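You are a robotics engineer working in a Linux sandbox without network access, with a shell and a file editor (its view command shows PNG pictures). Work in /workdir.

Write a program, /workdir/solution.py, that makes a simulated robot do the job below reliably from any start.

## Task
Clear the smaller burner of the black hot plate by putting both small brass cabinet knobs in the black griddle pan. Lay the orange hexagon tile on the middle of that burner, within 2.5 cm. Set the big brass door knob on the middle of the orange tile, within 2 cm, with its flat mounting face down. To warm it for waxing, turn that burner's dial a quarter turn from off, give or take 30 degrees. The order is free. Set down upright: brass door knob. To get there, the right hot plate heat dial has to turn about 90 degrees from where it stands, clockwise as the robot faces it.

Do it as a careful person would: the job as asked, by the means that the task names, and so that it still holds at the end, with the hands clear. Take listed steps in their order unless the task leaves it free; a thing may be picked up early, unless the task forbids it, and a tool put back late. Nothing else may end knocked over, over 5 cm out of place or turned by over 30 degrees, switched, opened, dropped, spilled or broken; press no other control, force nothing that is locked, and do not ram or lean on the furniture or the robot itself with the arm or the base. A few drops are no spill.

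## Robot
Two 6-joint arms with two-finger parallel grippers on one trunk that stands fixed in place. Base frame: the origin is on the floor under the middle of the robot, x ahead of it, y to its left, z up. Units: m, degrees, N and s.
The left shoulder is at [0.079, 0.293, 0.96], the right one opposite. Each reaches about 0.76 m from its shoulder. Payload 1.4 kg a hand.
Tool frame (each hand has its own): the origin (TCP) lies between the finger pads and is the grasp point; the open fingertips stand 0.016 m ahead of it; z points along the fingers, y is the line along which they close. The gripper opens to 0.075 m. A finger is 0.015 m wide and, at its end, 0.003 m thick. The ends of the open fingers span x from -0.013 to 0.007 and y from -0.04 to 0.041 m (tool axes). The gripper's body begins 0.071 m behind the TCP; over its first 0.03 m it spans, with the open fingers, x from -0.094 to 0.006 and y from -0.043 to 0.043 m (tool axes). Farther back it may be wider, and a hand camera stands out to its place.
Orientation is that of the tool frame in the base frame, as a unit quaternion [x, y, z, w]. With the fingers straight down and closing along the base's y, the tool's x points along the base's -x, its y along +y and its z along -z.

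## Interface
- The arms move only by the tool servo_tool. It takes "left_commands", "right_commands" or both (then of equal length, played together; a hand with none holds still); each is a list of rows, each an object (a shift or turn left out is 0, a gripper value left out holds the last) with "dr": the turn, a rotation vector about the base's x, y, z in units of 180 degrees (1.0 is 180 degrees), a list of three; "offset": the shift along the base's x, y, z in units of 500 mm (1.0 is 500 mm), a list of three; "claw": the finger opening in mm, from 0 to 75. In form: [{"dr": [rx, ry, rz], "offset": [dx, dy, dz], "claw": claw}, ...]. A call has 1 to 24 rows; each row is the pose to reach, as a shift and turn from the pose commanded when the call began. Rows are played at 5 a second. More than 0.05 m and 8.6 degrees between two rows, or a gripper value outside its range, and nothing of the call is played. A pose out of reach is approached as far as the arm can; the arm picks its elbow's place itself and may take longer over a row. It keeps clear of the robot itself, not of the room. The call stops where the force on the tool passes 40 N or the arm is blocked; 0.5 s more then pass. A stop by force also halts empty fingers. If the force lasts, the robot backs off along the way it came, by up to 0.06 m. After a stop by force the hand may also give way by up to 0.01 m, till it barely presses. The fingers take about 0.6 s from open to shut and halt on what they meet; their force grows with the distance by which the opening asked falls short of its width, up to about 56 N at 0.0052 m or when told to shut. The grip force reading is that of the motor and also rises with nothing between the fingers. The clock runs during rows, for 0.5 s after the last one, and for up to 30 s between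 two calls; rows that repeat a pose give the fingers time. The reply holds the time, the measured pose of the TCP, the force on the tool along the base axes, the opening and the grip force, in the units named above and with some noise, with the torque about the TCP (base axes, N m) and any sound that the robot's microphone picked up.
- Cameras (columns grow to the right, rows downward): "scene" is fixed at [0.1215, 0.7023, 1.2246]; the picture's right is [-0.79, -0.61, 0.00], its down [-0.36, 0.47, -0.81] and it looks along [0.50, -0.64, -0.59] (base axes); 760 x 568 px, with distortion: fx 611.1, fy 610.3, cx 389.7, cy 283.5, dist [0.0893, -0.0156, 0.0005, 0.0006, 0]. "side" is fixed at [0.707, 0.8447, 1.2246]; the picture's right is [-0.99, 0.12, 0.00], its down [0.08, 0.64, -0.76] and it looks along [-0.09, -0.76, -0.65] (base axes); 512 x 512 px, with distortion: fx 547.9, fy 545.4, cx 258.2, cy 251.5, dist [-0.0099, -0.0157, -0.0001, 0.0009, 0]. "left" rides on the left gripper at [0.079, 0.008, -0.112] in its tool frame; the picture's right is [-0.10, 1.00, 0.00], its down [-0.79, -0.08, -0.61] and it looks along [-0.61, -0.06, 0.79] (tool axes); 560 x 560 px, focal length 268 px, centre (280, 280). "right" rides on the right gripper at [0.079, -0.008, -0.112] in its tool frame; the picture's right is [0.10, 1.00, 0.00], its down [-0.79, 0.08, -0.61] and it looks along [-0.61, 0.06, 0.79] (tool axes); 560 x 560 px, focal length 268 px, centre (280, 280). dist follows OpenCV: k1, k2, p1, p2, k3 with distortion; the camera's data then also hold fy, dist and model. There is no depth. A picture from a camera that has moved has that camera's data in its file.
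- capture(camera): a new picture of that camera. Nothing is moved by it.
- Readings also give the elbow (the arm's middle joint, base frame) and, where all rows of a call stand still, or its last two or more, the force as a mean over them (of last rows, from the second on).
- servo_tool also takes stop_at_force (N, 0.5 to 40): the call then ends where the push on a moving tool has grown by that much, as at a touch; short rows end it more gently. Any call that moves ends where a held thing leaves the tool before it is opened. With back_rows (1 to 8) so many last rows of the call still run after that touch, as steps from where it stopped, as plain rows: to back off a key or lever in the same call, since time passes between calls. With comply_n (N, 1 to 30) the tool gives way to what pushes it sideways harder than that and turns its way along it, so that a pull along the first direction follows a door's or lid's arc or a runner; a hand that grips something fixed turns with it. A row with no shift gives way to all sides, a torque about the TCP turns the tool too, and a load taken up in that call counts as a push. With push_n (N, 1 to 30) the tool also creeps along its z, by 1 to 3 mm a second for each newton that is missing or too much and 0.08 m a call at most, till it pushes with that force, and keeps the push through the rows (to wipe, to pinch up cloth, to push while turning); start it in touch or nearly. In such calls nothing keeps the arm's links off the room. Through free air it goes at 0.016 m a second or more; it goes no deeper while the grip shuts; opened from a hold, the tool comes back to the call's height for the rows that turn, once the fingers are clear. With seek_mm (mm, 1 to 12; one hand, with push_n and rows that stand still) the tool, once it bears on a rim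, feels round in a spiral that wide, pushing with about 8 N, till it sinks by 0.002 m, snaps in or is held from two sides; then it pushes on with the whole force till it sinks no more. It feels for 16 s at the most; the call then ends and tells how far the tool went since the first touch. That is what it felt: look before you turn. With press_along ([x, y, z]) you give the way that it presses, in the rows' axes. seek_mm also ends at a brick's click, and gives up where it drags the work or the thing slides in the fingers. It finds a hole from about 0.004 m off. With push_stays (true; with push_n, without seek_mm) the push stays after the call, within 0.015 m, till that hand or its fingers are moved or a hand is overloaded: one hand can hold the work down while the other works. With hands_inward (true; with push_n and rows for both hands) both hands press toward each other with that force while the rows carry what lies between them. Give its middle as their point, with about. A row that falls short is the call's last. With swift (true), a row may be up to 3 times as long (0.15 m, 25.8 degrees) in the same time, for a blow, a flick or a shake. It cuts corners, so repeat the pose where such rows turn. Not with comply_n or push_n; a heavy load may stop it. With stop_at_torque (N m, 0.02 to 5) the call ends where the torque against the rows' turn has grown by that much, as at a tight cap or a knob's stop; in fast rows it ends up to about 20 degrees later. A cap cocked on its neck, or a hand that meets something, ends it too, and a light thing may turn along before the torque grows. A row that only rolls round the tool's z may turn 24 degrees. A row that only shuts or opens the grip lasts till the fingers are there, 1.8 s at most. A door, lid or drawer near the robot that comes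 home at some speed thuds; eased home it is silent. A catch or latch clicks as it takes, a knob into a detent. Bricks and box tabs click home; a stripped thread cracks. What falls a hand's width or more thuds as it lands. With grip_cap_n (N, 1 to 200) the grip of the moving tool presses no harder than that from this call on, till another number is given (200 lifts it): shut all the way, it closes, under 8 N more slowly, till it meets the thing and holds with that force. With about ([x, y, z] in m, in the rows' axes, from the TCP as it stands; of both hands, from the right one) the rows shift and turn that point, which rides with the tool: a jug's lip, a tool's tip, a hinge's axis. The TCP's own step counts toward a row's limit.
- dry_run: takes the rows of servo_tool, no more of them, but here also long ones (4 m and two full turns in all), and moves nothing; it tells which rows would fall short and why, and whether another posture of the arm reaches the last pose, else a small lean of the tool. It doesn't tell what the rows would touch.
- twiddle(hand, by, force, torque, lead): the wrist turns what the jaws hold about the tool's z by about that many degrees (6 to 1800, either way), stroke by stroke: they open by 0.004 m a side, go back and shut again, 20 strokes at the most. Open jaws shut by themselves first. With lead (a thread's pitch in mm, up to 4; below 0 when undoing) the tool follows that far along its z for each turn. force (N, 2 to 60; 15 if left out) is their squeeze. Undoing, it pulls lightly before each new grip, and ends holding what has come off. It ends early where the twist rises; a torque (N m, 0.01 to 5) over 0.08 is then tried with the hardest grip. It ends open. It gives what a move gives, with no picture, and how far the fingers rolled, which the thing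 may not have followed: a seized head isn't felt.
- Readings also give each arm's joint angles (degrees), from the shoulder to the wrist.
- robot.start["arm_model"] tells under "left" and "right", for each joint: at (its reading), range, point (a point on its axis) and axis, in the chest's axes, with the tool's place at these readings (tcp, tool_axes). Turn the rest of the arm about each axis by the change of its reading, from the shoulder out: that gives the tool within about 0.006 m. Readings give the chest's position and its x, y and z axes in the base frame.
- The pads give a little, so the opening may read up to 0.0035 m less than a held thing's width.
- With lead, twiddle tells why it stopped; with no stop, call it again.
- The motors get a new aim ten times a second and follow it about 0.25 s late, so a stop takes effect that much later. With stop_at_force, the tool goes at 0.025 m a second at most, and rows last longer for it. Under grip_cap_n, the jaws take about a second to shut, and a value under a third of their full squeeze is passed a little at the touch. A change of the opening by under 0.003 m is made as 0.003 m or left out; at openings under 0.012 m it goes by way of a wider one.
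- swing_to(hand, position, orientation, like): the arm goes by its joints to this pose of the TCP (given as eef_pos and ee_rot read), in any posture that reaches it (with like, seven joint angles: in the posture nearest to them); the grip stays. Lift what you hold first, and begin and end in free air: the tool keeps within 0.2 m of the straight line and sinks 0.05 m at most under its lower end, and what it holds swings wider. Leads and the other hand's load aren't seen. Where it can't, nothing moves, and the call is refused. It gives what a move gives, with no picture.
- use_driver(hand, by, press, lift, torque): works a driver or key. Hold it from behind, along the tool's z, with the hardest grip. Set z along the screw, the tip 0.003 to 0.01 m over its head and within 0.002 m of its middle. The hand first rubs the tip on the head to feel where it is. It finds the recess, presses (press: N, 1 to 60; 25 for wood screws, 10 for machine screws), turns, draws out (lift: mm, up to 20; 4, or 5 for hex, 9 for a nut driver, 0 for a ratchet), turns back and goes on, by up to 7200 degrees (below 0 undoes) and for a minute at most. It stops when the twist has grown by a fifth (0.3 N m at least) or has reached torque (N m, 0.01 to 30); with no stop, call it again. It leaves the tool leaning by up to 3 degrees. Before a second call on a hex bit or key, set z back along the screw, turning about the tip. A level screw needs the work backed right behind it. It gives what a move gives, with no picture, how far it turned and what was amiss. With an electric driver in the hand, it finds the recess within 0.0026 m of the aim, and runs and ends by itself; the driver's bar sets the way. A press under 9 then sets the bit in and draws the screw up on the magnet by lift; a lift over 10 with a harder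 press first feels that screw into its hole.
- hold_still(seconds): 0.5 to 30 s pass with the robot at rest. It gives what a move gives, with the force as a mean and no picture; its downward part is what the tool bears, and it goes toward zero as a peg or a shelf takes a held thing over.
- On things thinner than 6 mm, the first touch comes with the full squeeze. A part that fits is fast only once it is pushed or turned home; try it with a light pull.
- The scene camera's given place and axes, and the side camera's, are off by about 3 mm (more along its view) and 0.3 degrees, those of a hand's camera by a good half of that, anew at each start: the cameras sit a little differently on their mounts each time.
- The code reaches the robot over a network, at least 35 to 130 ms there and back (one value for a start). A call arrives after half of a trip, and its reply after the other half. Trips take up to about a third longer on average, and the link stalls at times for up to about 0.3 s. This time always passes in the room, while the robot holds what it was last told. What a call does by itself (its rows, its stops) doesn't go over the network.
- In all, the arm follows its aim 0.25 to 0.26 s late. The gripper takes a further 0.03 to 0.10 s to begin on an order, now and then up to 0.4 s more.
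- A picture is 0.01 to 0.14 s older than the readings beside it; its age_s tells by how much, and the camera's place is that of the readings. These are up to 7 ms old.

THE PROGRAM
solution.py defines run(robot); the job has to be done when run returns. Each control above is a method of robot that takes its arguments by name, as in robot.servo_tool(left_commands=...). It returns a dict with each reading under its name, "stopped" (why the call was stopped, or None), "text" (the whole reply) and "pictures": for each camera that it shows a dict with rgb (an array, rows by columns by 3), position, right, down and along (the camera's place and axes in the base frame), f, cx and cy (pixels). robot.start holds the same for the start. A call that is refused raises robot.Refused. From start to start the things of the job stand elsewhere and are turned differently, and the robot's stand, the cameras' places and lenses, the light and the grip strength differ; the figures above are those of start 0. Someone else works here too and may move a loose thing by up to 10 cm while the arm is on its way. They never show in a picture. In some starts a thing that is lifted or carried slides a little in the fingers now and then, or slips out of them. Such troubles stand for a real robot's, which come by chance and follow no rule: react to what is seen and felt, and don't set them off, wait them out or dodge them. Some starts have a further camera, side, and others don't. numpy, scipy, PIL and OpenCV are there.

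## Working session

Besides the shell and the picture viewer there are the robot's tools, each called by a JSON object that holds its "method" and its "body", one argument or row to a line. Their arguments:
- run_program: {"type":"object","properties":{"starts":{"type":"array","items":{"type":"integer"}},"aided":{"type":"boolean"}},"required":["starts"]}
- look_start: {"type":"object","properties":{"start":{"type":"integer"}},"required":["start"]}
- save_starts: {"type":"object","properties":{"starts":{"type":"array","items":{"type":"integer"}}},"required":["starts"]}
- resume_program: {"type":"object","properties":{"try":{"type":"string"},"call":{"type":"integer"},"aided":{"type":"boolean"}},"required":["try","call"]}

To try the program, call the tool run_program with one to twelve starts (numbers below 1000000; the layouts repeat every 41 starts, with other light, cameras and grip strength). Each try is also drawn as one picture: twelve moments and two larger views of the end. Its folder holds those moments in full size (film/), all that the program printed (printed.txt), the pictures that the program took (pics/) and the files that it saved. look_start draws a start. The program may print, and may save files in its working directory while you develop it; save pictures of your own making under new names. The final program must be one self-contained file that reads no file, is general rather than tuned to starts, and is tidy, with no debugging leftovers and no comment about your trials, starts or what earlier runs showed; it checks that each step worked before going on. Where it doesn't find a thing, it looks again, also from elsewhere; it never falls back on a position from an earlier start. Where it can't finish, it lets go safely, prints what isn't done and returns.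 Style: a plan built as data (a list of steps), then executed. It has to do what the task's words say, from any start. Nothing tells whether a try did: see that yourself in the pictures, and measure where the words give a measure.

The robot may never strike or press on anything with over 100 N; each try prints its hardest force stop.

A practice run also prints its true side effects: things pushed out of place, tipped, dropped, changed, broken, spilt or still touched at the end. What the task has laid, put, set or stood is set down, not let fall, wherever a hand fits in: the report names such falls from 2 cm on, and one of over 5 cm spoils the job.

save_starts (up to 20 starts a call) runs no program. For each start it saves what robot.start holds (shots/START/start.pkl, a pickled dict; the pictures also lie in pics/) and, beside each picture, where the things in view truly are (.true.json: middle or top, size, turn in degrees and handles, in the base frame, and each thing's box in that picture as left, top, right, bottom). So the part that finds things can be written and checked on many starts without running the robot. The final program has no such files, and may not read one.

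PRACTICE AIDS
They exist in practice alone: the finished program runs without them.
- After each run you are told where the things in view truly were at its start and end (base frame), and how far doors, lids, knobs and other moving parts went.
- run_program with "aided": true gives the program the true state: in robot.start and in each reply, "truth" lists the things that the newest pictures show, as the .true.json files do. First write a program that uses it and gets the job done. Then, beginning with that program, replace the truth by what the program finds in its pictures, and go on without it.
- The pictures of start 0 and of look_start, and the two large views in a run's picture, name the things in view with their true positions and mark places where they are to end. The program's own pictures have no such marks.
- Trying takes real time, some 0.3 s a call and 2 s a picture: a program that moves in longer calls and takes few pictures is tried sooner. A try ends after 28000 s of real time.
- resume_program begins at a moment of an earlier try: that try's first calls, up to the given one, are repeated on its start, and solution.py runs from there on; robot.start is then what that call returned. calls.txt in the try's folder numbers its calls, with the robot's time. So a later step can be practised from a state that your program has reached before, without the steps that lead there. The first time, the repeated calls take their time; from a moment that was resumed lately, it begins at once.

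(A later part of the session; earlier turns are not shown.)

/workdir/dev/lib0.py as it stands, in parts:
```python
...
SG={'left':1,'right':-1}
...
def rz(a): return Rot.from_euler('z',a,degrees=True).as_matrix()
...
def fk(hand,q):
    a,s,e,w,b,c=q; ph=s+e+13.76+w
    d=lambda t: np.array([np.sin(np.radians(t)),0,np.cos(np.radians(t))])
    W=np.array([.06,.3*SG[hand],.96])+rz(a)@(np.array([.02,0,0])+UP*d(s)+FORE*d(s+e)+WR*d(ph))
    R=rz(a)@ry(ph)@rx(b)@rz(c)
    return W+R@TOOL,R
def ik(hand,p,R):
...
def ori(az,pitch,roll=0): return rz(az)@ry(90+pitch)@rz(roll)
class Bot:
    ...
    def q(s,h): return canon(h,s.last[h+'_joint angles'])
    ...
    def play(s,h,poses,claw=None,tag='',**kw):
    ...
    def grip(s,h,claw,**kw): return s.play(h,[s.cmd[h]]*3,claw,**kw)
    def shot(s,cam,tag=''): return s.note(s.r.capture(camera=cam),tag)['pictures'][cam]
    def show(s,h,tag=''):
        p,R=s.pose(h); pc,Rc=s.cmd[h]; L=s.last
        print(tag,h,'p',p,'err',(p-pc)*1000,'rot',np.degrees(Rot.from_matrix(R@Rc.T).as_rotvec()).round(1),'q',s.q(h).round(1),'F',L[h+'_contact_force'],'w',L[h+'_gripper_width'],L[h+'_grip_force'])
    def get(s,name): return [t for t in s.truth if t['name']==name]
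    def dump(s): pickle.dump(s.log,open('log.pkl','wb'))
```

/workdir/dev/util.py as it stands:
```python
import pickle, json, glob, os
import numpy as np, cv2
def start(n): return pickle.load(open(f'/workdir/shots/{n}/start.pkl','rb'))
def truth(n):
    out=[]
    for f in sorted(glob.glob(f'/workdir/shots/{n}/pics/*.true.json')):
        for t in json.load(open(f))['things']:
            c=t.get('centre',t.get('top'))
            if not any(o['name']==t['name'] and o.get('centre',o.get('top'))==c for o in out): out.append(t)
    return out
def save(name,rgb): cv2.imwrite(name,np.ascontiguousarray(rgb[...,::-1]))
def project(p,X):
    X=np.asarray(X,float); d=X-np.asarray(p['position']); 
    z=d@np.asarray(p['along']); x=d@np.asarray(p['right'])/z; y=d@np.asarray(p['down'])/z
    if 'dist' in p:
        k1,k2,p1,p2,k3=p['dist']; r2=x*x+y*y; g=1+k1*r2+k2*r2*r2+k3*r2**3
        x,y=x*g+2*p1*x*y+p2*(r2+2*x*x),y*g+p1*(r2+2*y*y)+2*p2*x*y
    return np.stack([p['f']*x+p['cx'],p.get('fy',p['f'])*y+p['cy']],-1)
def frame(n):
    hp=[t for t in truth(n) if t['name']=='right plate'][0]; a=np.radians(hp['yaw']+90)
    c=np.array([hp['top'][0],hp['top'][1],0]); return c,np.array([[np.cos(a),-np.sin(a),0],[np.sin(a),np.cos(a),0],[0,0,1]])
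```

View /workdir/dev/c1.png

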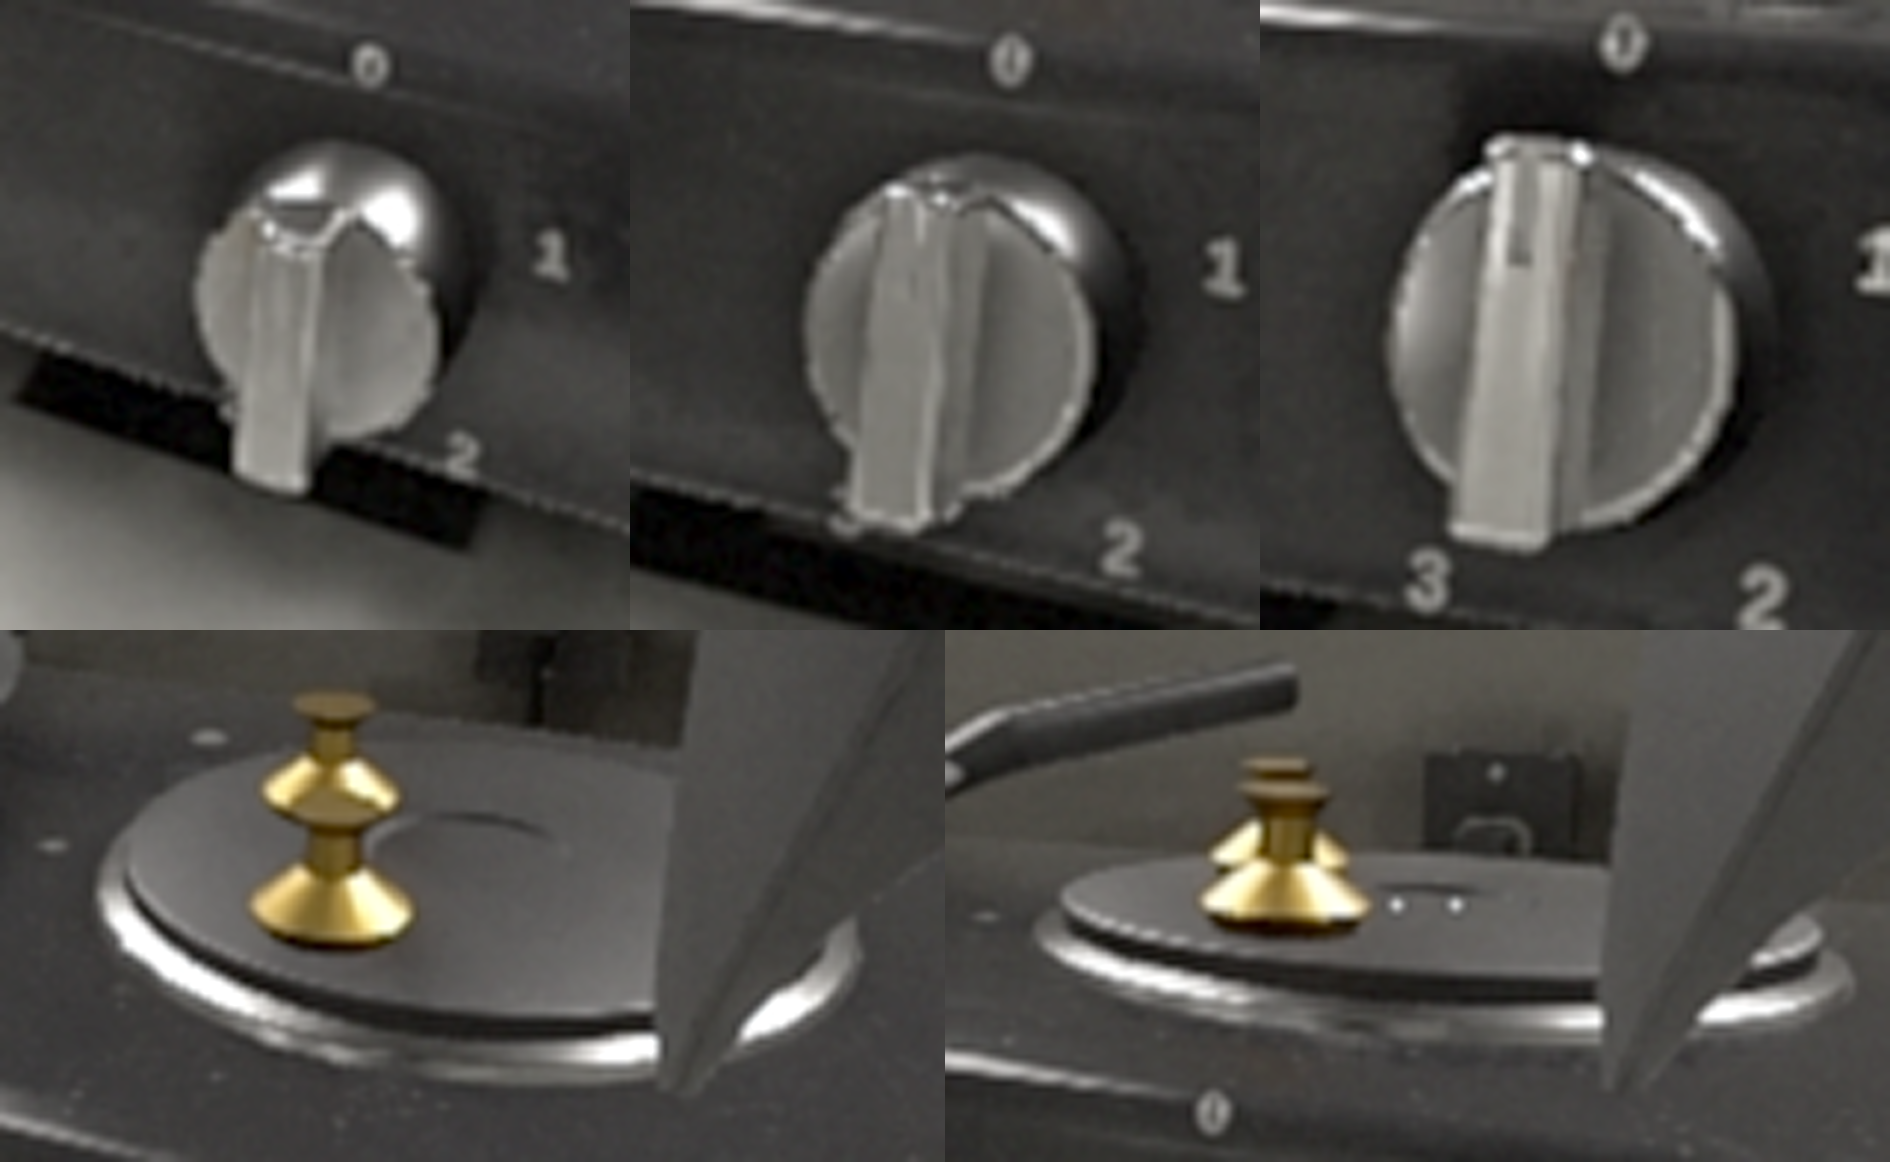

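```bash
cd /workdir/dev; cat > ov.py <<'E'
from util import *
import sys
def seg(a,b,n=30): return np.linspace(a,b,n)
def circ(c,r,n=60,u=(1,0,0),v=(0,1,0)):
    t=np.linspace(0,2*np.pi,n)[:,None]; return np.array(c)+r*(np.cos(t)*u+np.sin(t)*np.array(v))
def model():
    L=[]; zt,zb=.505,.452; y0,y1=-.125,.375
    prof=[(-.125,zt),(.125,zt),(.125,zb),(-.136,zb)]
    for i,(x,z) in enumerate(prof):
        L.append(seg((x,y0,z),(x,y1,z))); x2,z2=prof[(i+1)%4]
        for y in (y0,y1): L.append(seg((x,y,z),(x2,y,z2),8))
    L+= [circ((0,0,.515),.0725),circ((0,0,.506),.08),seg((-.24,-.42,.44),(-.24,.8,.44),80),seg((.28,-.42,.44),(.28,.8,.44),80),seg((-.24,-.42,.44),(.28,-.42,.44))]
    L+=[circ((-.02,.24,.535),.125)]
    t=np.radians(30+60*np.arange(7)); L.append(np.c_[-.14+.045*np.cos(t),-.235+.045*np.sin(t),t*0+.497])
    return np.vstack(L)
if __name__=='__main__':
  o=[]
  for n,cam in ((42,'scene'),(4,'scene'),(0,'scene'),(11,'side')):
    p=start(n)['pictures'][cam]; c,R=frame(n); uv=project(p,model()@R.T+c); m=project(p,np.array([0,.05,.48])@R.T+c)
    k=2.6; M=np.array([[k,0,475-k*m[0]],[0,k,350-k*m[1]]])
    im=cv2.warpAffine((255*(p['rgb']/255.)**.6).astype(np.uint8),M,(950,700),flags=cv2.INTER_CUBIC)
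    for u in (uv-.5)@M[:,:2].T+M[:,2]: cv2.circle(im,(int(u[0]),int(u[1])),1,(0,255,0),-1)
    o.append(im)
  save('c1.png',np.vstack([np.hstack(o[:2]),np.hstack(o[2:])]))
E
python3 ov.py
```

```text
(no output)
```

View /workdir/dev/c1.png

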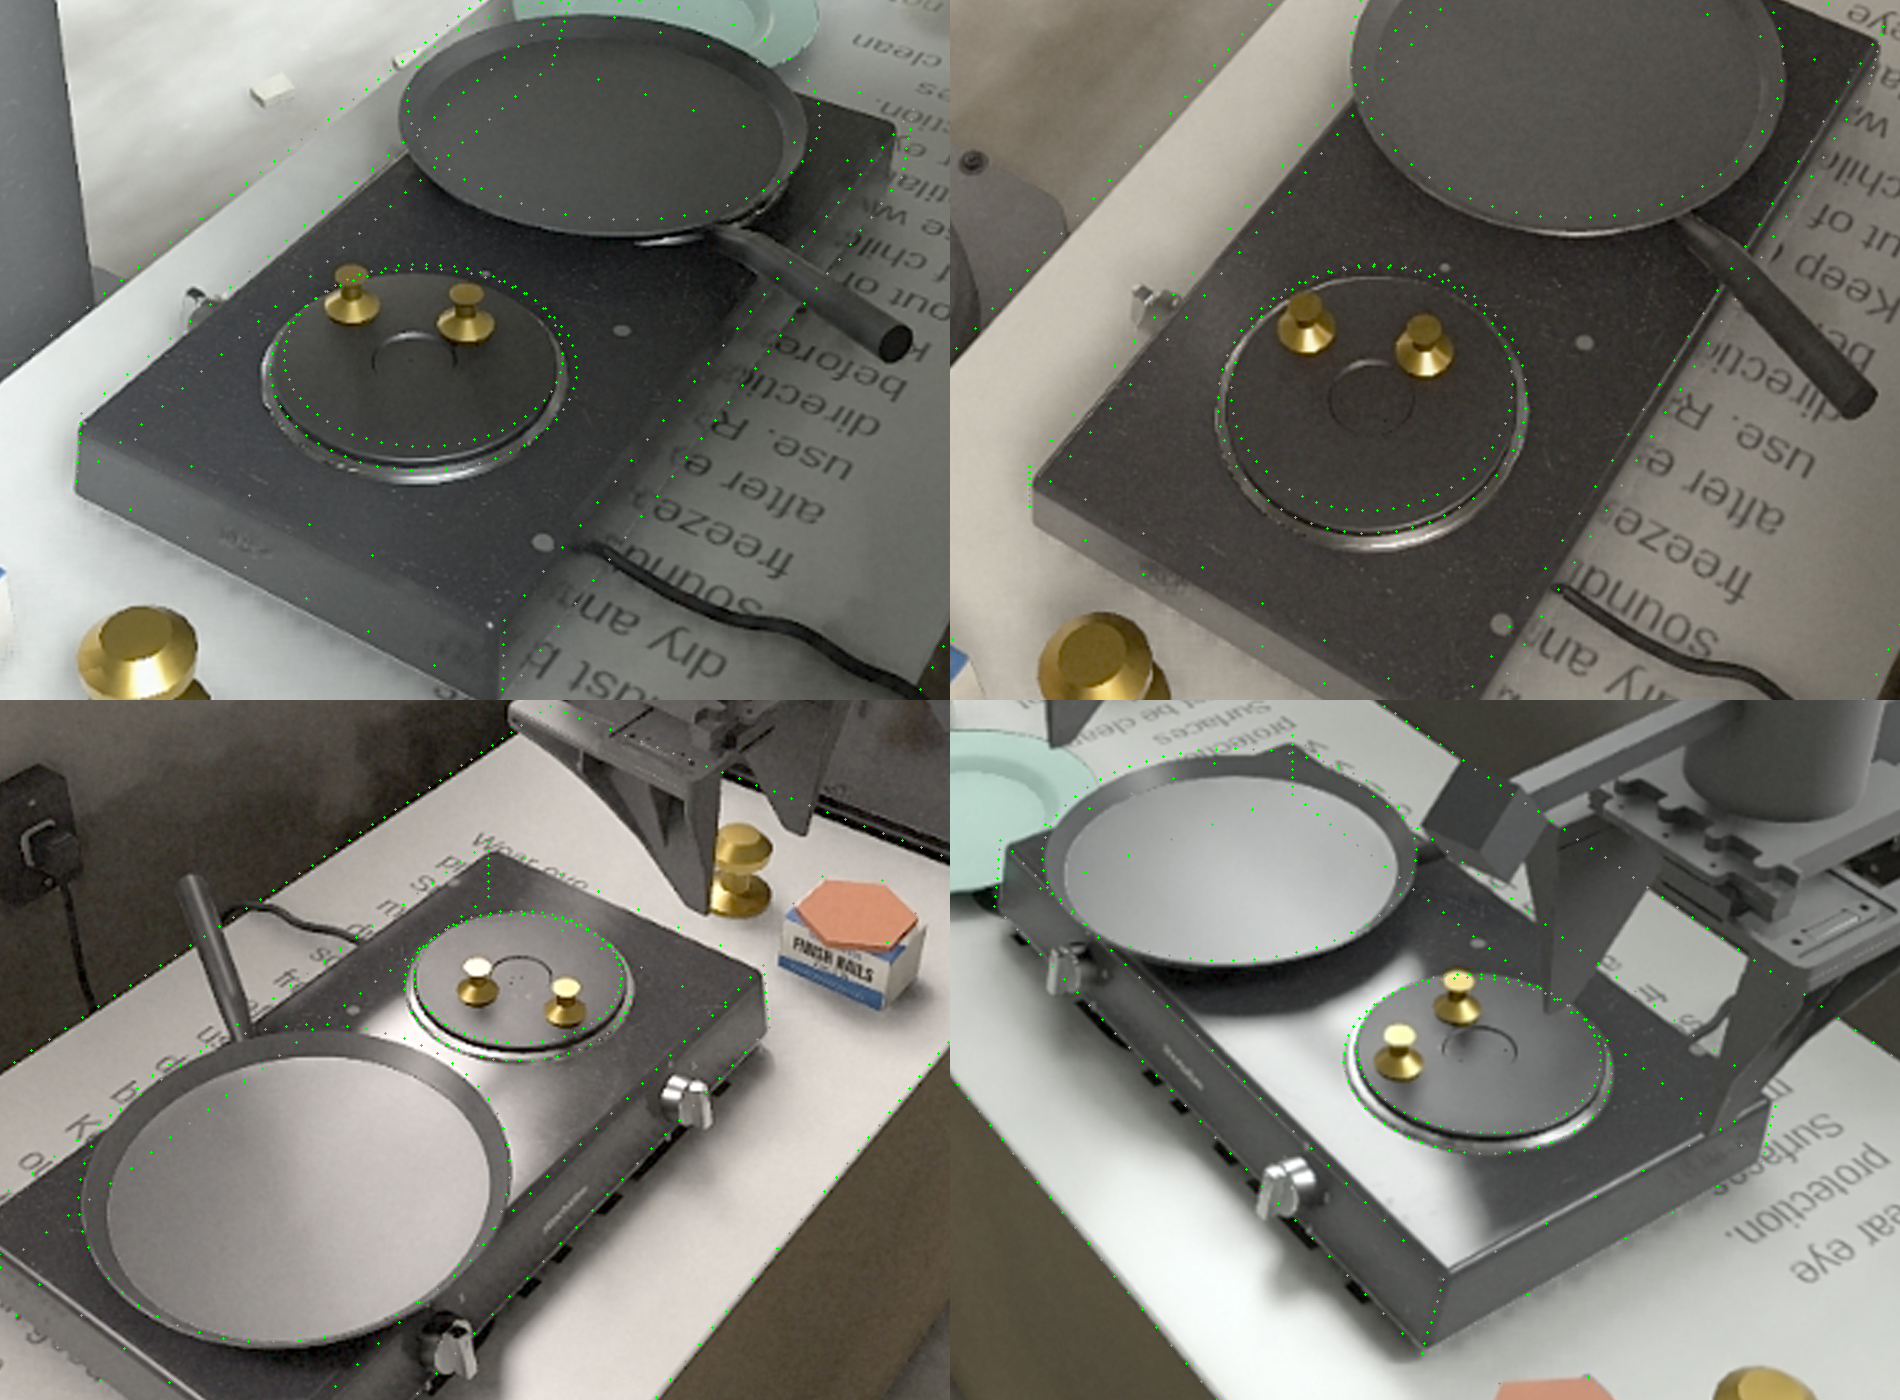

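```bash
cd /workdir/dev; cat > ef.py <<'E'
from util import *
from scipy.spatial.transform import Rotation as Rot
from scipy.optimize import least_squares
np.set_printoptions(precision=4,suppress=True,linewidth=170)
DIM=dict(xtf=-.125,xtb=.125,xbf=-.136,xbb=.125,zt=.505,zb=.452,y0t=-.125,y0b=-.125,y1t=.375,y1b=.375,cf=-.24,cb=.28,ce=-.42,panz=.535,panr=.125,rb=.0725,rr=.08,zr=.506)
def corners(D):
    V=np.zeros((2,2,2,3))
    for i in (0,1):
        for j in (0,1):
            for k in (0,1):
                V[i,j,k]=[D['x'+'bt'[k]+'fb'[i]],D['y%d%s'%(j,'bt'[k])],D['z'+'bt'[k]]]
    return V
def curves(D):
    V=corners(D); out={}
    def seg(name,a,b,n,faces=None):
        t=((np.arange(n)+.5)/n*.94+.03)[:,None]; a=np.array(a); b=np.array(b)
        out[name]=(a+(b-a)*t,np.tile((b-a)/np.linalg.norm(b-a),(n,1)),faces)
    def circ(name,c,r,n):
        t=np.arange(n)*2*np.pi/n; out[name]=(np.array(c)+r*np.c_[np.cos(t),np.sin(t),0*t],np.c_[-np.sin(t),np.cos(t),0*t],None)
    for i in (0,1):
        for j in (0,1):
            seg('z%d%d'%(i,j),V[i,j,0],V[i,j,1],8,(i,2+j))
            seg('y%d%d'%(i,j),V[i,0,j],V[i,1,j],50,(i,4+j))
            seg('x%d%d'%(i,j),V[0,i,j],V[1,i,j],25,(2+i,4+j))
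    seg('cf',(D['cf'],D['ce'],.44),(D['cf'],.5,.44),70); seg('cb',(D['cb'],D['ce'],.44),(D['cb'],.5,.44),50); seg('ce',(D['cf'],D['ce'],.44),(D['cb'],D['ce'],.44),40)
    circ('pan',(-.02,.24,D['panz']),D['panr'],60)
    t=np.radians(30+60*np.arange(7)); H=np.c_[-.14+.045*np.cos(t),-.235+.045*np.sin(t),t*0+.497]
    for i in range(6): seg('t%d'%i,H[i],H[i+1],6)
    return out
def planes(D):
    V=corners(D); P=[]; c=V.reshape(-1,3).mean(0)
    for F in (V[0],V[1],V[:,0],V[:,1],V[:,:,0],V[:,:,1]):
        n=np.cross(F[1,1]-F[0,0],F[1,0]-F[0,1]); n/=np.linalg.norm(n); m=F.reshape(-1,3).mean(0)
        if n@(m-c)<0: n=-n
        P.append([*n,n@m])
    return np.array(P)
def hidden(X,C,PL,D,pan=True):
    d=C-X; a=PL[:,3]-.002-X@PL[:,:3].T; b=d@PL[:,:3].T
    with np.errstate(all='ignore'):
        t=a/b; lo=np.where(b<0,t,0).max(1); hi=np.where(b>0,t,1).min(1)
    h=np.maximum(lo,0)<np.minimum(hi,1)
    if pan:
      for z,r in ((D['panz'],.13),(.515,.11)):
        t=(z-X[:,2])/d[:,2]; Y=X+t[:,None]*d; h|=(t>0)&(np.hypot(Y[:,0]+.02,Y[:,1]-.24)<r)
    return h
class Cam:
    def __init__(s,p,c,R):
        s.p=p; s.C=R.T@(np.array(p['position'])-c); M=np.array([p['right'],p['down'],p['along']])@R
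        u,_,v=np.linalg.svd(M); s.M=u@v; s.hand='dist' not in p
        rgb=cv2.GaussianBlur(p['rgb'].astype(np.float32),(0,0),.7); s.im=np.sqrt(rgb+4)
        s.mask=np.ones(rgb.shape[:2],np.uint8)
    def pose(s,x): return s.C+x[:3],s.M@Rot.from_rotvec(x[3:6]).as_matrix().T
    def proj(s,X,x=np.zeros(6)):
        C,M=s.pose(x); q=dict(s.p); q.update(position=C,right=M[0],down=M[1],along=M[2]); uv=project(q,X)-.5
        d=(X-C)@M.T; bad=(d[:,2]<.02)|(np.hypot(d[:,0],d[:,1])>1.6*d[:,2]); uv[bad]=-1e3
        return uv
def hand_mask(p,width):
    # finger hulls in tool axes
    m=np.ones(p['rgb'].shape[:2],np.uint8); R=p['Rt']; T=p['Pt']
    for sg in (1,-1):
        w=width/2
        pts=np.array([[.008,w-.001,.018],[-.014,w-.001,.018],[.008,w+.005,.018],[.008,w-.001,-.066],[.008,w+.03,-.066],[.008,w+.03,-.05],[-.085,w-.001,-.055],[-.085,w+.02,-.055]])*[1,sg,1]
        cv2.fillConvexPoly(m,cv2.convexHull(project(p,pts@R.T+T).astype(np.int32)),0)
    pts=np.array([[x,y,z] for x in (.008,-.09) for y in (-.058,.058) for z in (-.057,-.085)])
    cv2.fillConvexPoly(m,cv2.convexHull(project(p,pts@R.T+T).astype(np.int32)),0)
    m[460:,160:400]=0
    return cv2.erode(m,np.ones((5,5)))
def visible(cam,x,D,use=None):
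    C,M=cam.pose(x); PL=planes(D); vis=PL[:,:3]@C>PL[:,3]; sel=[]; i0=0
    for name,(X,T,f) in curves(D).items():
        ok=np.ones(len(X),bool)
        if f is not None and vis[f[0]]==vis[f[1]]: ok[:]=False
        if name!='pan': ok&=~hidden(X,C,PL,D)
        else: ok&=(X-[-.02,.24,X[0,2]])@(C-[-.02,.24,0])<0
        if use is not None and not use(name): ok[:]=False
        sel.append(ok)
    return np.concatenate(sel)
def allpts(D):
    c=curves(D); return np.vstack([v[0] for v in c.values()]),np.vstack([v[1] for v in c.values()]),np.concatenate([[k]*len(v[0]) for k,v in c.items()])
def normals(cam,x,X,T):
    uv=cam.proj(X,x); t=cam.proj(X+.001*T,x)-uv; t/=np.linalg.norm(t,axis=1,keepdims=True)+1e-9
    h,w=cam.mask.shape; ok=(uv[:,0]>4)&(uv[:,0]<w-5)&(uv[:,1]>4)&(uv[:,1]<h-5)
    ok[ok]=cam.mask[uv[ok,1].astype(int),uv[ok,0].astype(int)]>0
    return uv,t,np.c_[-t[:,1],t[:,0]],ok
def search(cam,uv,t,n,r):
    s=np.arange(-r-1,r+1.01,.5); P=0
    for k in (-2,0,2):
        g=(uv[:,None]+s[None,:,None]*n[:,None]+k*t[:,None]).astype(np.float32)
        P=P+cv2.remap(cam.im,g[...,0],g[...,1],cv2.INTER_LINEAR,borderMode=cv2.BORDER_REPLICATE)/3
    G=np.linalg.norm(P[:,2:]-P[:,:-2],axis=2)/1.732; s=s[1:-1]
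    pk=(G[:,1:-1]>=G[:,2:])&(G[:,1:-1]>=G[:,:-2]); S=G[:,1:-1]*pk*np.exp(-.5*(s[1:-1]/r)**2); j=S.argmax(1)+1; i=np.arange(len(uv))
    a,b,c=G[i,j-1],G[i,j],G[i,j+1]; off=s[j]+.25*(a-c)/np.minimum(a-2*b+c,-1e-6)
    return uv+off[:,None]*n,np.where(S.max(1)>0,b,0)
def coarse(cam,D,span,x0=np.zeros(6)):
    X,T,N=allpts(D); v=visible(cam,x0,D); uv,t,n,ok=normals(cam,x0,X[v],T[v]); X=X[v][ok]; n=n[ok]
    g=cv2.GaussianBlur(cam.im.mean(2),(0,0),1.2); gx=cv2.Sobel(g,-1,1,0)/8; gy=cv2.Sobel(g,-1,0,1)/8; mag=np.hypot(gx,gy)+1e-6
    K=12; maps=[]
    for k in range(K):
        c=np.abs(gx*np.cos(k*np.pi/K)+gy*np.sin(k*np.pi/K))/mag
        maps.append(cv2.GaussianBlur((np.minimum(mag,.5)*c**10*cam.mask).astype(np.float32),(0,0),2))
    maps=np.array(maps); kk=np.round(np.arctan2(n[:,1],n[:,0])/np.pi*K).astype(int)%K
    C,M=cam.pose(x0); piv=C+.137*M[2]; best=(-1,None); a=np.radians(np.arange(-span,span+.1,1.0)); h,w=cam.mask.shape
    for rx in a:
      for ry in a:
        W=np.array([[rx,ry,rz] for rz in a]); Rm=Rot.from_rotvec(W@M).as_matrix()
        Cs=piv+Rm@(C-piv); d=np.einsum('kij,knj->kni',M@Rm.transpose(0,2,1),X[None]-Cs[:,None])
        u=np.clip(cam.p['f']*d[...,0]/d[...,2]+cam.p['cx'],0,w-1).astype(int); vv=np.clip(cam.p['f']*d[...,1]/d[...,2]+cam.p['cy'],0,h-1).astype(int)
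        sc=maps[kk[None],vv,u].sum(1); j=sc.argmax()
        if sc[j]>best[0]: best=(sc[j],np.r_[Cs[j]-cam.C,(Rot.from_matrix(Rm[j])*Rot.from_rotvec(x0[3:])).as_rotvec()])
    return best[1]
def refine(cam,D,x,sig,radii=(8,5,3,2),use=None):
    X,T,N=allpts(D)
    for r in radii:
        v=np.flatnonzero(visible(cam,x,D,use)); uv,t,n,ok=normals(cam,x,X[v],T[v]); v=v[ok]; n=n[ok]
        m,st=search(cam,uv[ok],t[ok],n,r); w=np.clip((st-.12)/.4,0,1)
        for it in range(4):
            res=((cam.proj(X[v],x)-m)*n).sum(1); J=np.array([((cam.proj(X[v],x+1e-5*e)-m)*n).sum(1)-res for e in np.eye(6)]).T/1e-5
            ww=w/(1+(res/(r/4))**2)**2 if it else w/(1+(res/(r/2))**2)
            H=J.T@(ww[:,None]*J)+np.diag(1/sig**2); x=x-np.linalg.solve(H,J.T@(ww*res)+x/sig**2)
    return x,dict(idx=v,m=m,n=n,w=ww,res=res,st=st,cov=np.linalg.inv(H))
def draw(cam,D,x,info=None,k=1.6):
    X,T,N=allpts(D); im=cv2.resize((255*(cam.p['rgb']/255.)**.6*(.6+.4*cam.mask[...,None])).astype(np.uint8),None,fx=k,fy=k,interpolation=cv2.INTER_CUBIC)
    for u,w in zip(cam.proj(X[info['idx']],x),info['w']): cv2.circle(im,tuple(((u+.5)*k).astype(int)),1,(0,255,0) if w>.25 else (255,0,0),-1)
    return im[::-1,::-1] if cam.hand else im
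def mkcam(r,name,c,R):
    p=dict(r['pictures'][name]); cam=Cam(p,c,R)
    if cam.hand:
        p['Rt']=Rot.from_quat(r[name+'_ee_rot']).as_matrix(); p['Pt']=np.array(r[name+'_eef_pos']); cam.mask=hand_mask(p,r[name+'_gripper_width'])
    return cam
SF=np.r_[[.004]*3,np.radians([.3]*3)]; SH=np.r_[[.015]*3,np.radians([4]*3)]
if __name__=='__main__':
    o=[]
    for n,name in ((0,'right'),(0,'left'),(1,'left'),(5,'right'),(9,'left'),(28,'right')):
        cam=mkcam(start(n),name,*frame(n)); x=coarse(cam,DIM,7); x1,info=refine(cam,DIM,x,SH); print(n,x[:3]*1e3,np.degrees(x[3:]),x1[:3]*1e3,np.degrees(x1[3:]),info['w'].mean())
        o.append(draw(cam,DIM,x1,info,1.15))
    save('c1.png',np.vstack([np.hstack(o[:3]),np.hstack(o[3:])]))
E
time python3 ef.py
```

```text
0 [-2.3045  7.025  -1.5764] [-0.3934 -1.073  -4.2064] [-4.7047  7.3913  1.7572] [-0.6093 -1.2562 -3.3372] 0.5595931908565313
0 [-2.8141  7.5442 -3.0765] [-1.9341 -1.8015 -2.6484] [-4.1476  7.0548  2.5009] [-1.8353 -1.626  -3.0782] 0.5224414568734923
1 [-1.1884  1.45   -1.484 ] [-0.7715 -0.6363 -0.0039] [23.2547  0.6445  7.6714] [-0.5125  1.6354 -0.489 ] 0.46968181616488397
5 [ 5.951  -1.9118  4.2531] [ 1.1062  3.1234 -0.1439] [-6.2364 -6.2248  5.6483] [0.9608 1.6932 0.1463] 0.5438998973044442
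9 [0. 0. 0.] [-1.2292  0.1119  1.5737] [-0.6973 -4.0068  7.6751] [-0.9731  0.3865  1.2345] 0.5002525168581519
28 [-7.8603  1.8882 -2.9892] [ 1.2106 -1.6447 -4.2225] [ 2.6654 -1.8691  7.405 ] [ 1.5328 -0.2739 -3.7422] 0.6171681818341574
real	0m2.002s
user	0m1.849s
sys	0m0.248s
```

View /workdir/dev/c1.png

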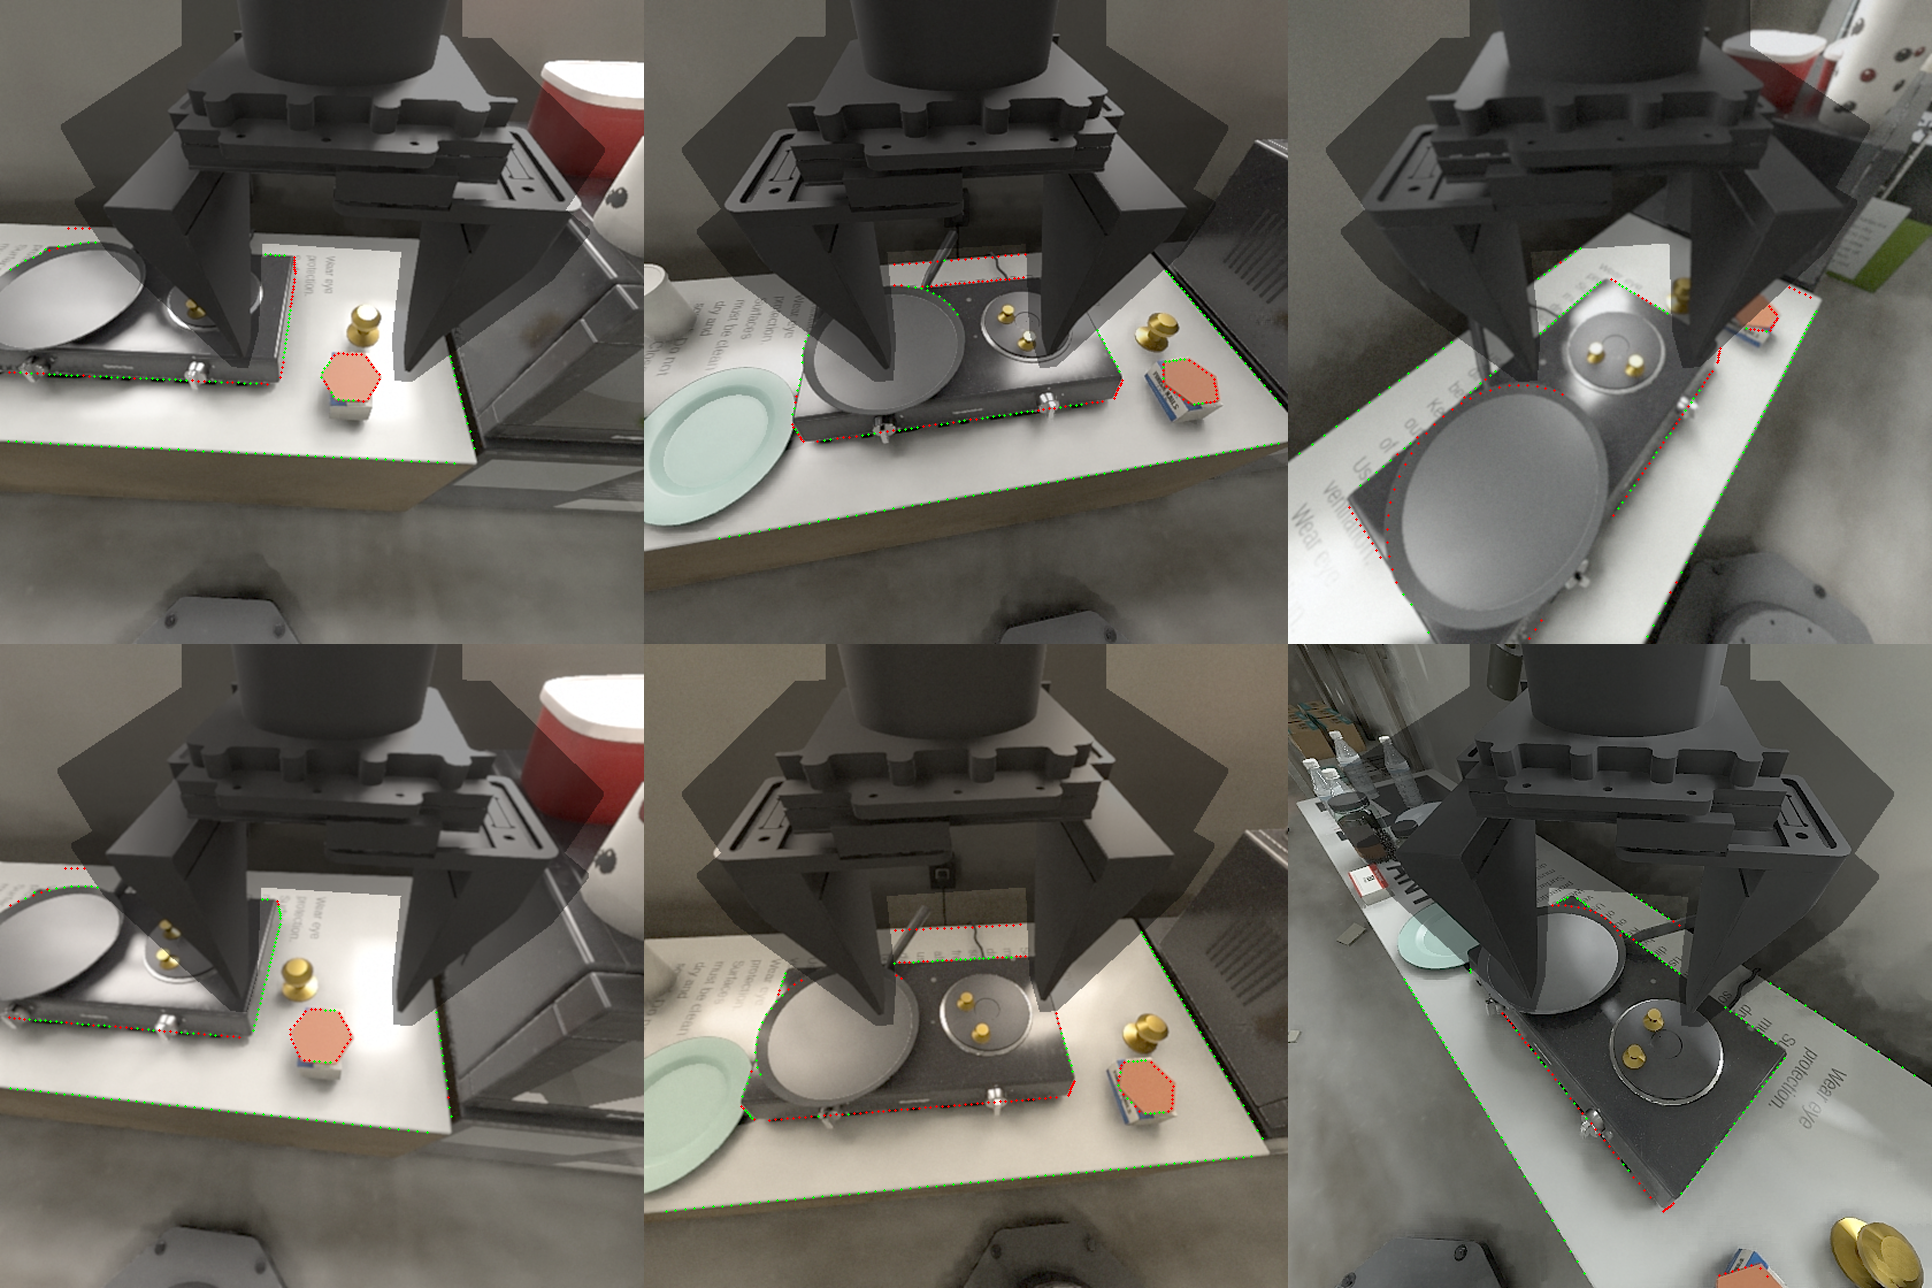

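```bash
cd /workdir/dev; cat > ba.py <<'E'
from ef import *
import sys
keys=['xtf','xtb','xbf','xbb','zt','zb','y0t','y0b','y1t','y1b','cf','cb','ce','panz','panr']
D=dict(DIM); cams=[]
for n in range(0,60):
    s=start(n)
    for name in s['pictures']:
        if name in('left','right') and n%2: continue
        cam=mkcam(s,name,*frame(n)); cam.im=cam.im.astype(np.float32); cam.n=n; cam.name=name
        cam.x=coarse(cam,D,7) if cam.hand else np.zeros(6); cams.append(cam)
for it,radii in enumerate([(8,6,5),(6,5),(5,4),(4,3),(3,2),(2,2),(2,2)]):
    X,T,N=allpts(D); dX=[(allpts({**D,k:D[k]+1e-5})[0]) for k in keys]
    H=np.eye(len(keys))/.01**2; g=np.zeros(len(keys)); ws=[]
    for cam in cams:
        if cam.hand and it<3: continue
        sig=SH if cam.hand else SF
        cam.x,I=refine(cam,D,cam.x,sig,(8,5,3,2) if cam.hand and it==3 else radii); v=I['idx']; f=lambda X,x: ((cam.proj(X[v],x)-I['m'])*I['n']).sum(1)
        r=f(X,cam.x); Jx=np.array([f(X,cam.x+1e-5*e)-r for e in np.eye(6)]).T/1e-5; Jd=np.array([f(Y,cam.x)-r for Y in dX]).T/1e-5
        w=I['w']; A=Jx.T@(w[:,None]*Jx)+np.diag(1/sig**2); Bm=Jd.T@(w[:,None]*Jx)
        H+=Jd.T@(w[:,None]*Jd)-Bm@np.linalg.solve(A,Bm.T); g+=Jd.T@(w*r)-Bm@np.linalg.solve(A,Jx.T@(w*r)+cam.x/sig**2); ws.append(w.mean()); cam.I=I
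    d=-np.linalg.solve(H,g)
    for k,e in zip(keys,d): D[k]+=e*1.5
    print(it,np.mean(ws),{k:round(float(D[k]),4) for k in keys})
pickle.dump(D,open('dim.pkl','wb'))
for name in ('scene','side','left','right'):
    x=np.array([c.x for c in cams if c.name==name]); x=np.c_[x[:,:3]*1e3,np.degrees(x[:,3:])]; print(name,x.mean(0),x.std(0))
for k in np.unique(N):
    r=np.concatenate([c.I['res'][N[c.I['idx']]==k] for c in cams]); w=np.concatenate([c.I['w'][N[c.I['idx']]==k] for c in cams])
    if len(r): print(k,len(r),round(w.mean(),2),round((r*w).sum()/w.sum(),2),round(np.median(abs(r)),2))
E
time python3 ba.py
```

```text
0 0.6802238418365607 {'xtf': -0.1243, 'xtb': 0.123, 'xbf': -0.1348, 'xbb': 0.1225, 'zt': 0.5019, 'zb': 0.4492, 'y0t': -0.1232, 'y0b': -0.1214, 'y1t': 0.373, 'y1b': 0.3726, 'cf': -0.2396, 'cb': 0.2792, 'ce': -0.4147, 'panz': 0.531, 'panr': 0.125}
1 0.7784761737998374 {'xtf': -0.1242, 'xtb': 0.1233, 'xbf': -0.1345, 'xbb': 0.122, 'zt': 0.5028, 'zb': 0.4495, 'y0t': -0.1231, 'y0b': -0.1221, 'y1t': 0.3735, 'y1b': 0.3727, 'cf': -0.2394, 'cb': 0.2793, 'ce': -0.4148, 'panz': 0.5318, 'panr': 0.1249}
2 0.7658391153308969 {'xtf': -0.1243, 'xtb': 0.1235, 'xbf': -0.1347, 'xbb': 0.1219, 'zt': 0.5023, 'zb': 0.4495, 'y0t': -0.1233, 'y0b': -0.1221, 'y1t': 0.3735, 'y1b': 0.3729, 'cf': -0.2395, 'cb': 0.2793, 'ce': -0.4148, 'panz': 0.5313, 'panr': 0.125}
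3 0.7058897149394215 {'xtf': -0.1245, 'xtb': 0.1235, 'xbf': -0.1347, 'xbb': 0.1219, 'zt': 0.502, 'zb': 0.4495, 'y0t': -0.1236, 'y0b': -0.1223, 'y1t': 0.3737, 'y1b': 0.3729, 'cf': -0.2396, 'cb': 0.2794, 'ce': -0.4149, 'panz': 0.5313, 'panr': 0.1251}
4 0.664166055287573 {'xtf': -0.1246, 'xtb': 0.1236, 'xbf': -0.1348, 'xbb': 0.1218, 'zt': 0.5018, 'zb': 0.4496, 'y0t': -0.1238, 'y0b': -0.1225, 'y1t': 0.3739, 'y1b': 0.3729, 'cf': -0.2396, 'cb': 0.2795, 'ce': -0.415, 'panz': 0.5312, 'panr': 0.1251}
5 0.66711885893068 {'xtf': -0.1247, 'xtb': 0.1237, 'xbf': -0.1348, 'xbb': 0.1217, 'zt': 0.5017, 'zb': 0.4496, 'y0t': -0.124, 'y0b': -0.1226, 'y1t': 0.374, 'y1b': 0.3729, 'cf': -0.2396, 'cb': 0.2795, 'ce': -0.415, 'panz': 0.5311, 'panr': 0.1252}
6 0.6680209406249479 {'xtf': -0.1248, 'xtb': 0.1238, 'xbf': -0.1348, 'xbb': 0.1217, 'zt': 0.5016, 'zb': 0.4497, 'y0t': -0.1241, 'y0b': -0.1226, 'y1t': 0.3742, 'y1b': 0.373, 'cf': -0.2396, 'cb': 0.2795, 'ce': -0.415, 'panz': 0.5311, 'panr': 0.1252}
scene [0.3298 0.391  0.0645 0.0449 0.0324 0.0511] [1.9364 3.0862 2.8192 0.1628 0.1332 0.1687]
side [ 0.0422 -0.4232  0.2057  0.0276  0.0166  0.0065] [1.4864 1.7601 1.5163 0.0961 0.1099 0.1061]
left [ 2.0065  0.1137  1.6775  0.2019  0.0512 -0.0294] [4.6254 5.6329 3.9153 1.2672 2.0171 2.323 ]
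right [ 2.8167 -1.0206  1.9679 -0.478   0.4808  0.2395] [4.0302 4.8276 3.7754 1.7123 2.068  2.5657]
cb 6573 0.83 -0.01 0.1
ce 4955 0.77 -0.0 0.08
cf 11647 0.88 -0.0 0.07
pan 4494 0.62 -0.0 0.19
t0 1069 0.68 0.02 0.17
t1 1064 0.7 -0.0 0.15
t2 1060 0.47 -0.02 0.34
t3 1056 0.72 0.0 0.14
t4 1051 0.61 0.05 0.19
t5 1059 0.49 -0.05 0.32
x00 1874 0.63 -0.01 0.17
x01 2132 0.78 -0.02 0.12
x10 1745 0.53 -0.0 0.24
x11 605 0.7 0.06 0.15
y00 4631 0.43 0.02 0.31
y01 2291 0.68 0.03 0.18
y10 2500 0.2 0.05 0.92
y11 4346 0.62 0.01 0.21
z00 880 0.38 -0.03 0.48
z01 571 0.33 0.09 0.59
z10 497 0.46 -0.01 0.39
z11 656 0.49 -0.0 0.35
real	0m31.170s
user	0m29.011s
sys	0m1.866s
```

```bash
cd /workdir/dev; cat >> lib0.py <<'E'
def _goto(s,h,q,claw=None,**kw):
    q0,_=ik(h,*s.cmd[h]); q=np.array(q,float); P=[fk(h,q0+(q-q0)*t) for t in np.linspace(0,1,21)]
    d=max(max(np.linalg.norm(a[0]-b[0])/.035,np.degrees(Rot.from_matrix(a[1]@b[1].T).magnitude())/7) for a,b in zip(P,P[1:]))
    n=int(20*d)+1
    return s.play(h,[fk(h,q0+(q-q0)*t) for t in np.arange(1,n+1)/n],claw,**kw)
Bot.goto=_goto
def hp_frame(B):
    t=B.get('right plate')[0]; return np.array([*t['top'][:2],0.]),rz(t['yaw']+90)
E
cat > e2.py <<'E'
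def run(robot):
    B=Bot(robot); c,Rh=hp_frame(B); rng=np.random.default_rng(1)
    for h,o in (('right','left'),('left','right')):
        B.goto(o,[SG[o]*20,5,115,45,0,0]); B.show(o,'park')
        B.grip(h,20); k=0
        while k<14:
            p=c+[rng.uniform(-.25,0),rng.uniform(-.15,.1),rng.uniform(.60,.72)]
            b=p-[.06,.3*SG[h],0]; az=np.degrees(np.arctan2(b[1],b[0]))
            R=ori(az+rng.uniform(-30,30),rng.uniform(48,85),rng.uniform(-40,40)); q,ok=ik(h,p,R)
            if not ok or q[2]<15: continue
            k+=1; B.goto(h,q); B.play(h,[B.cmd[h]]); B.show(h); B.shot(h,'cal')
    B.dump()
E
cat lib0.py e2.py > ../solution.py
```

```text
(no output)
```

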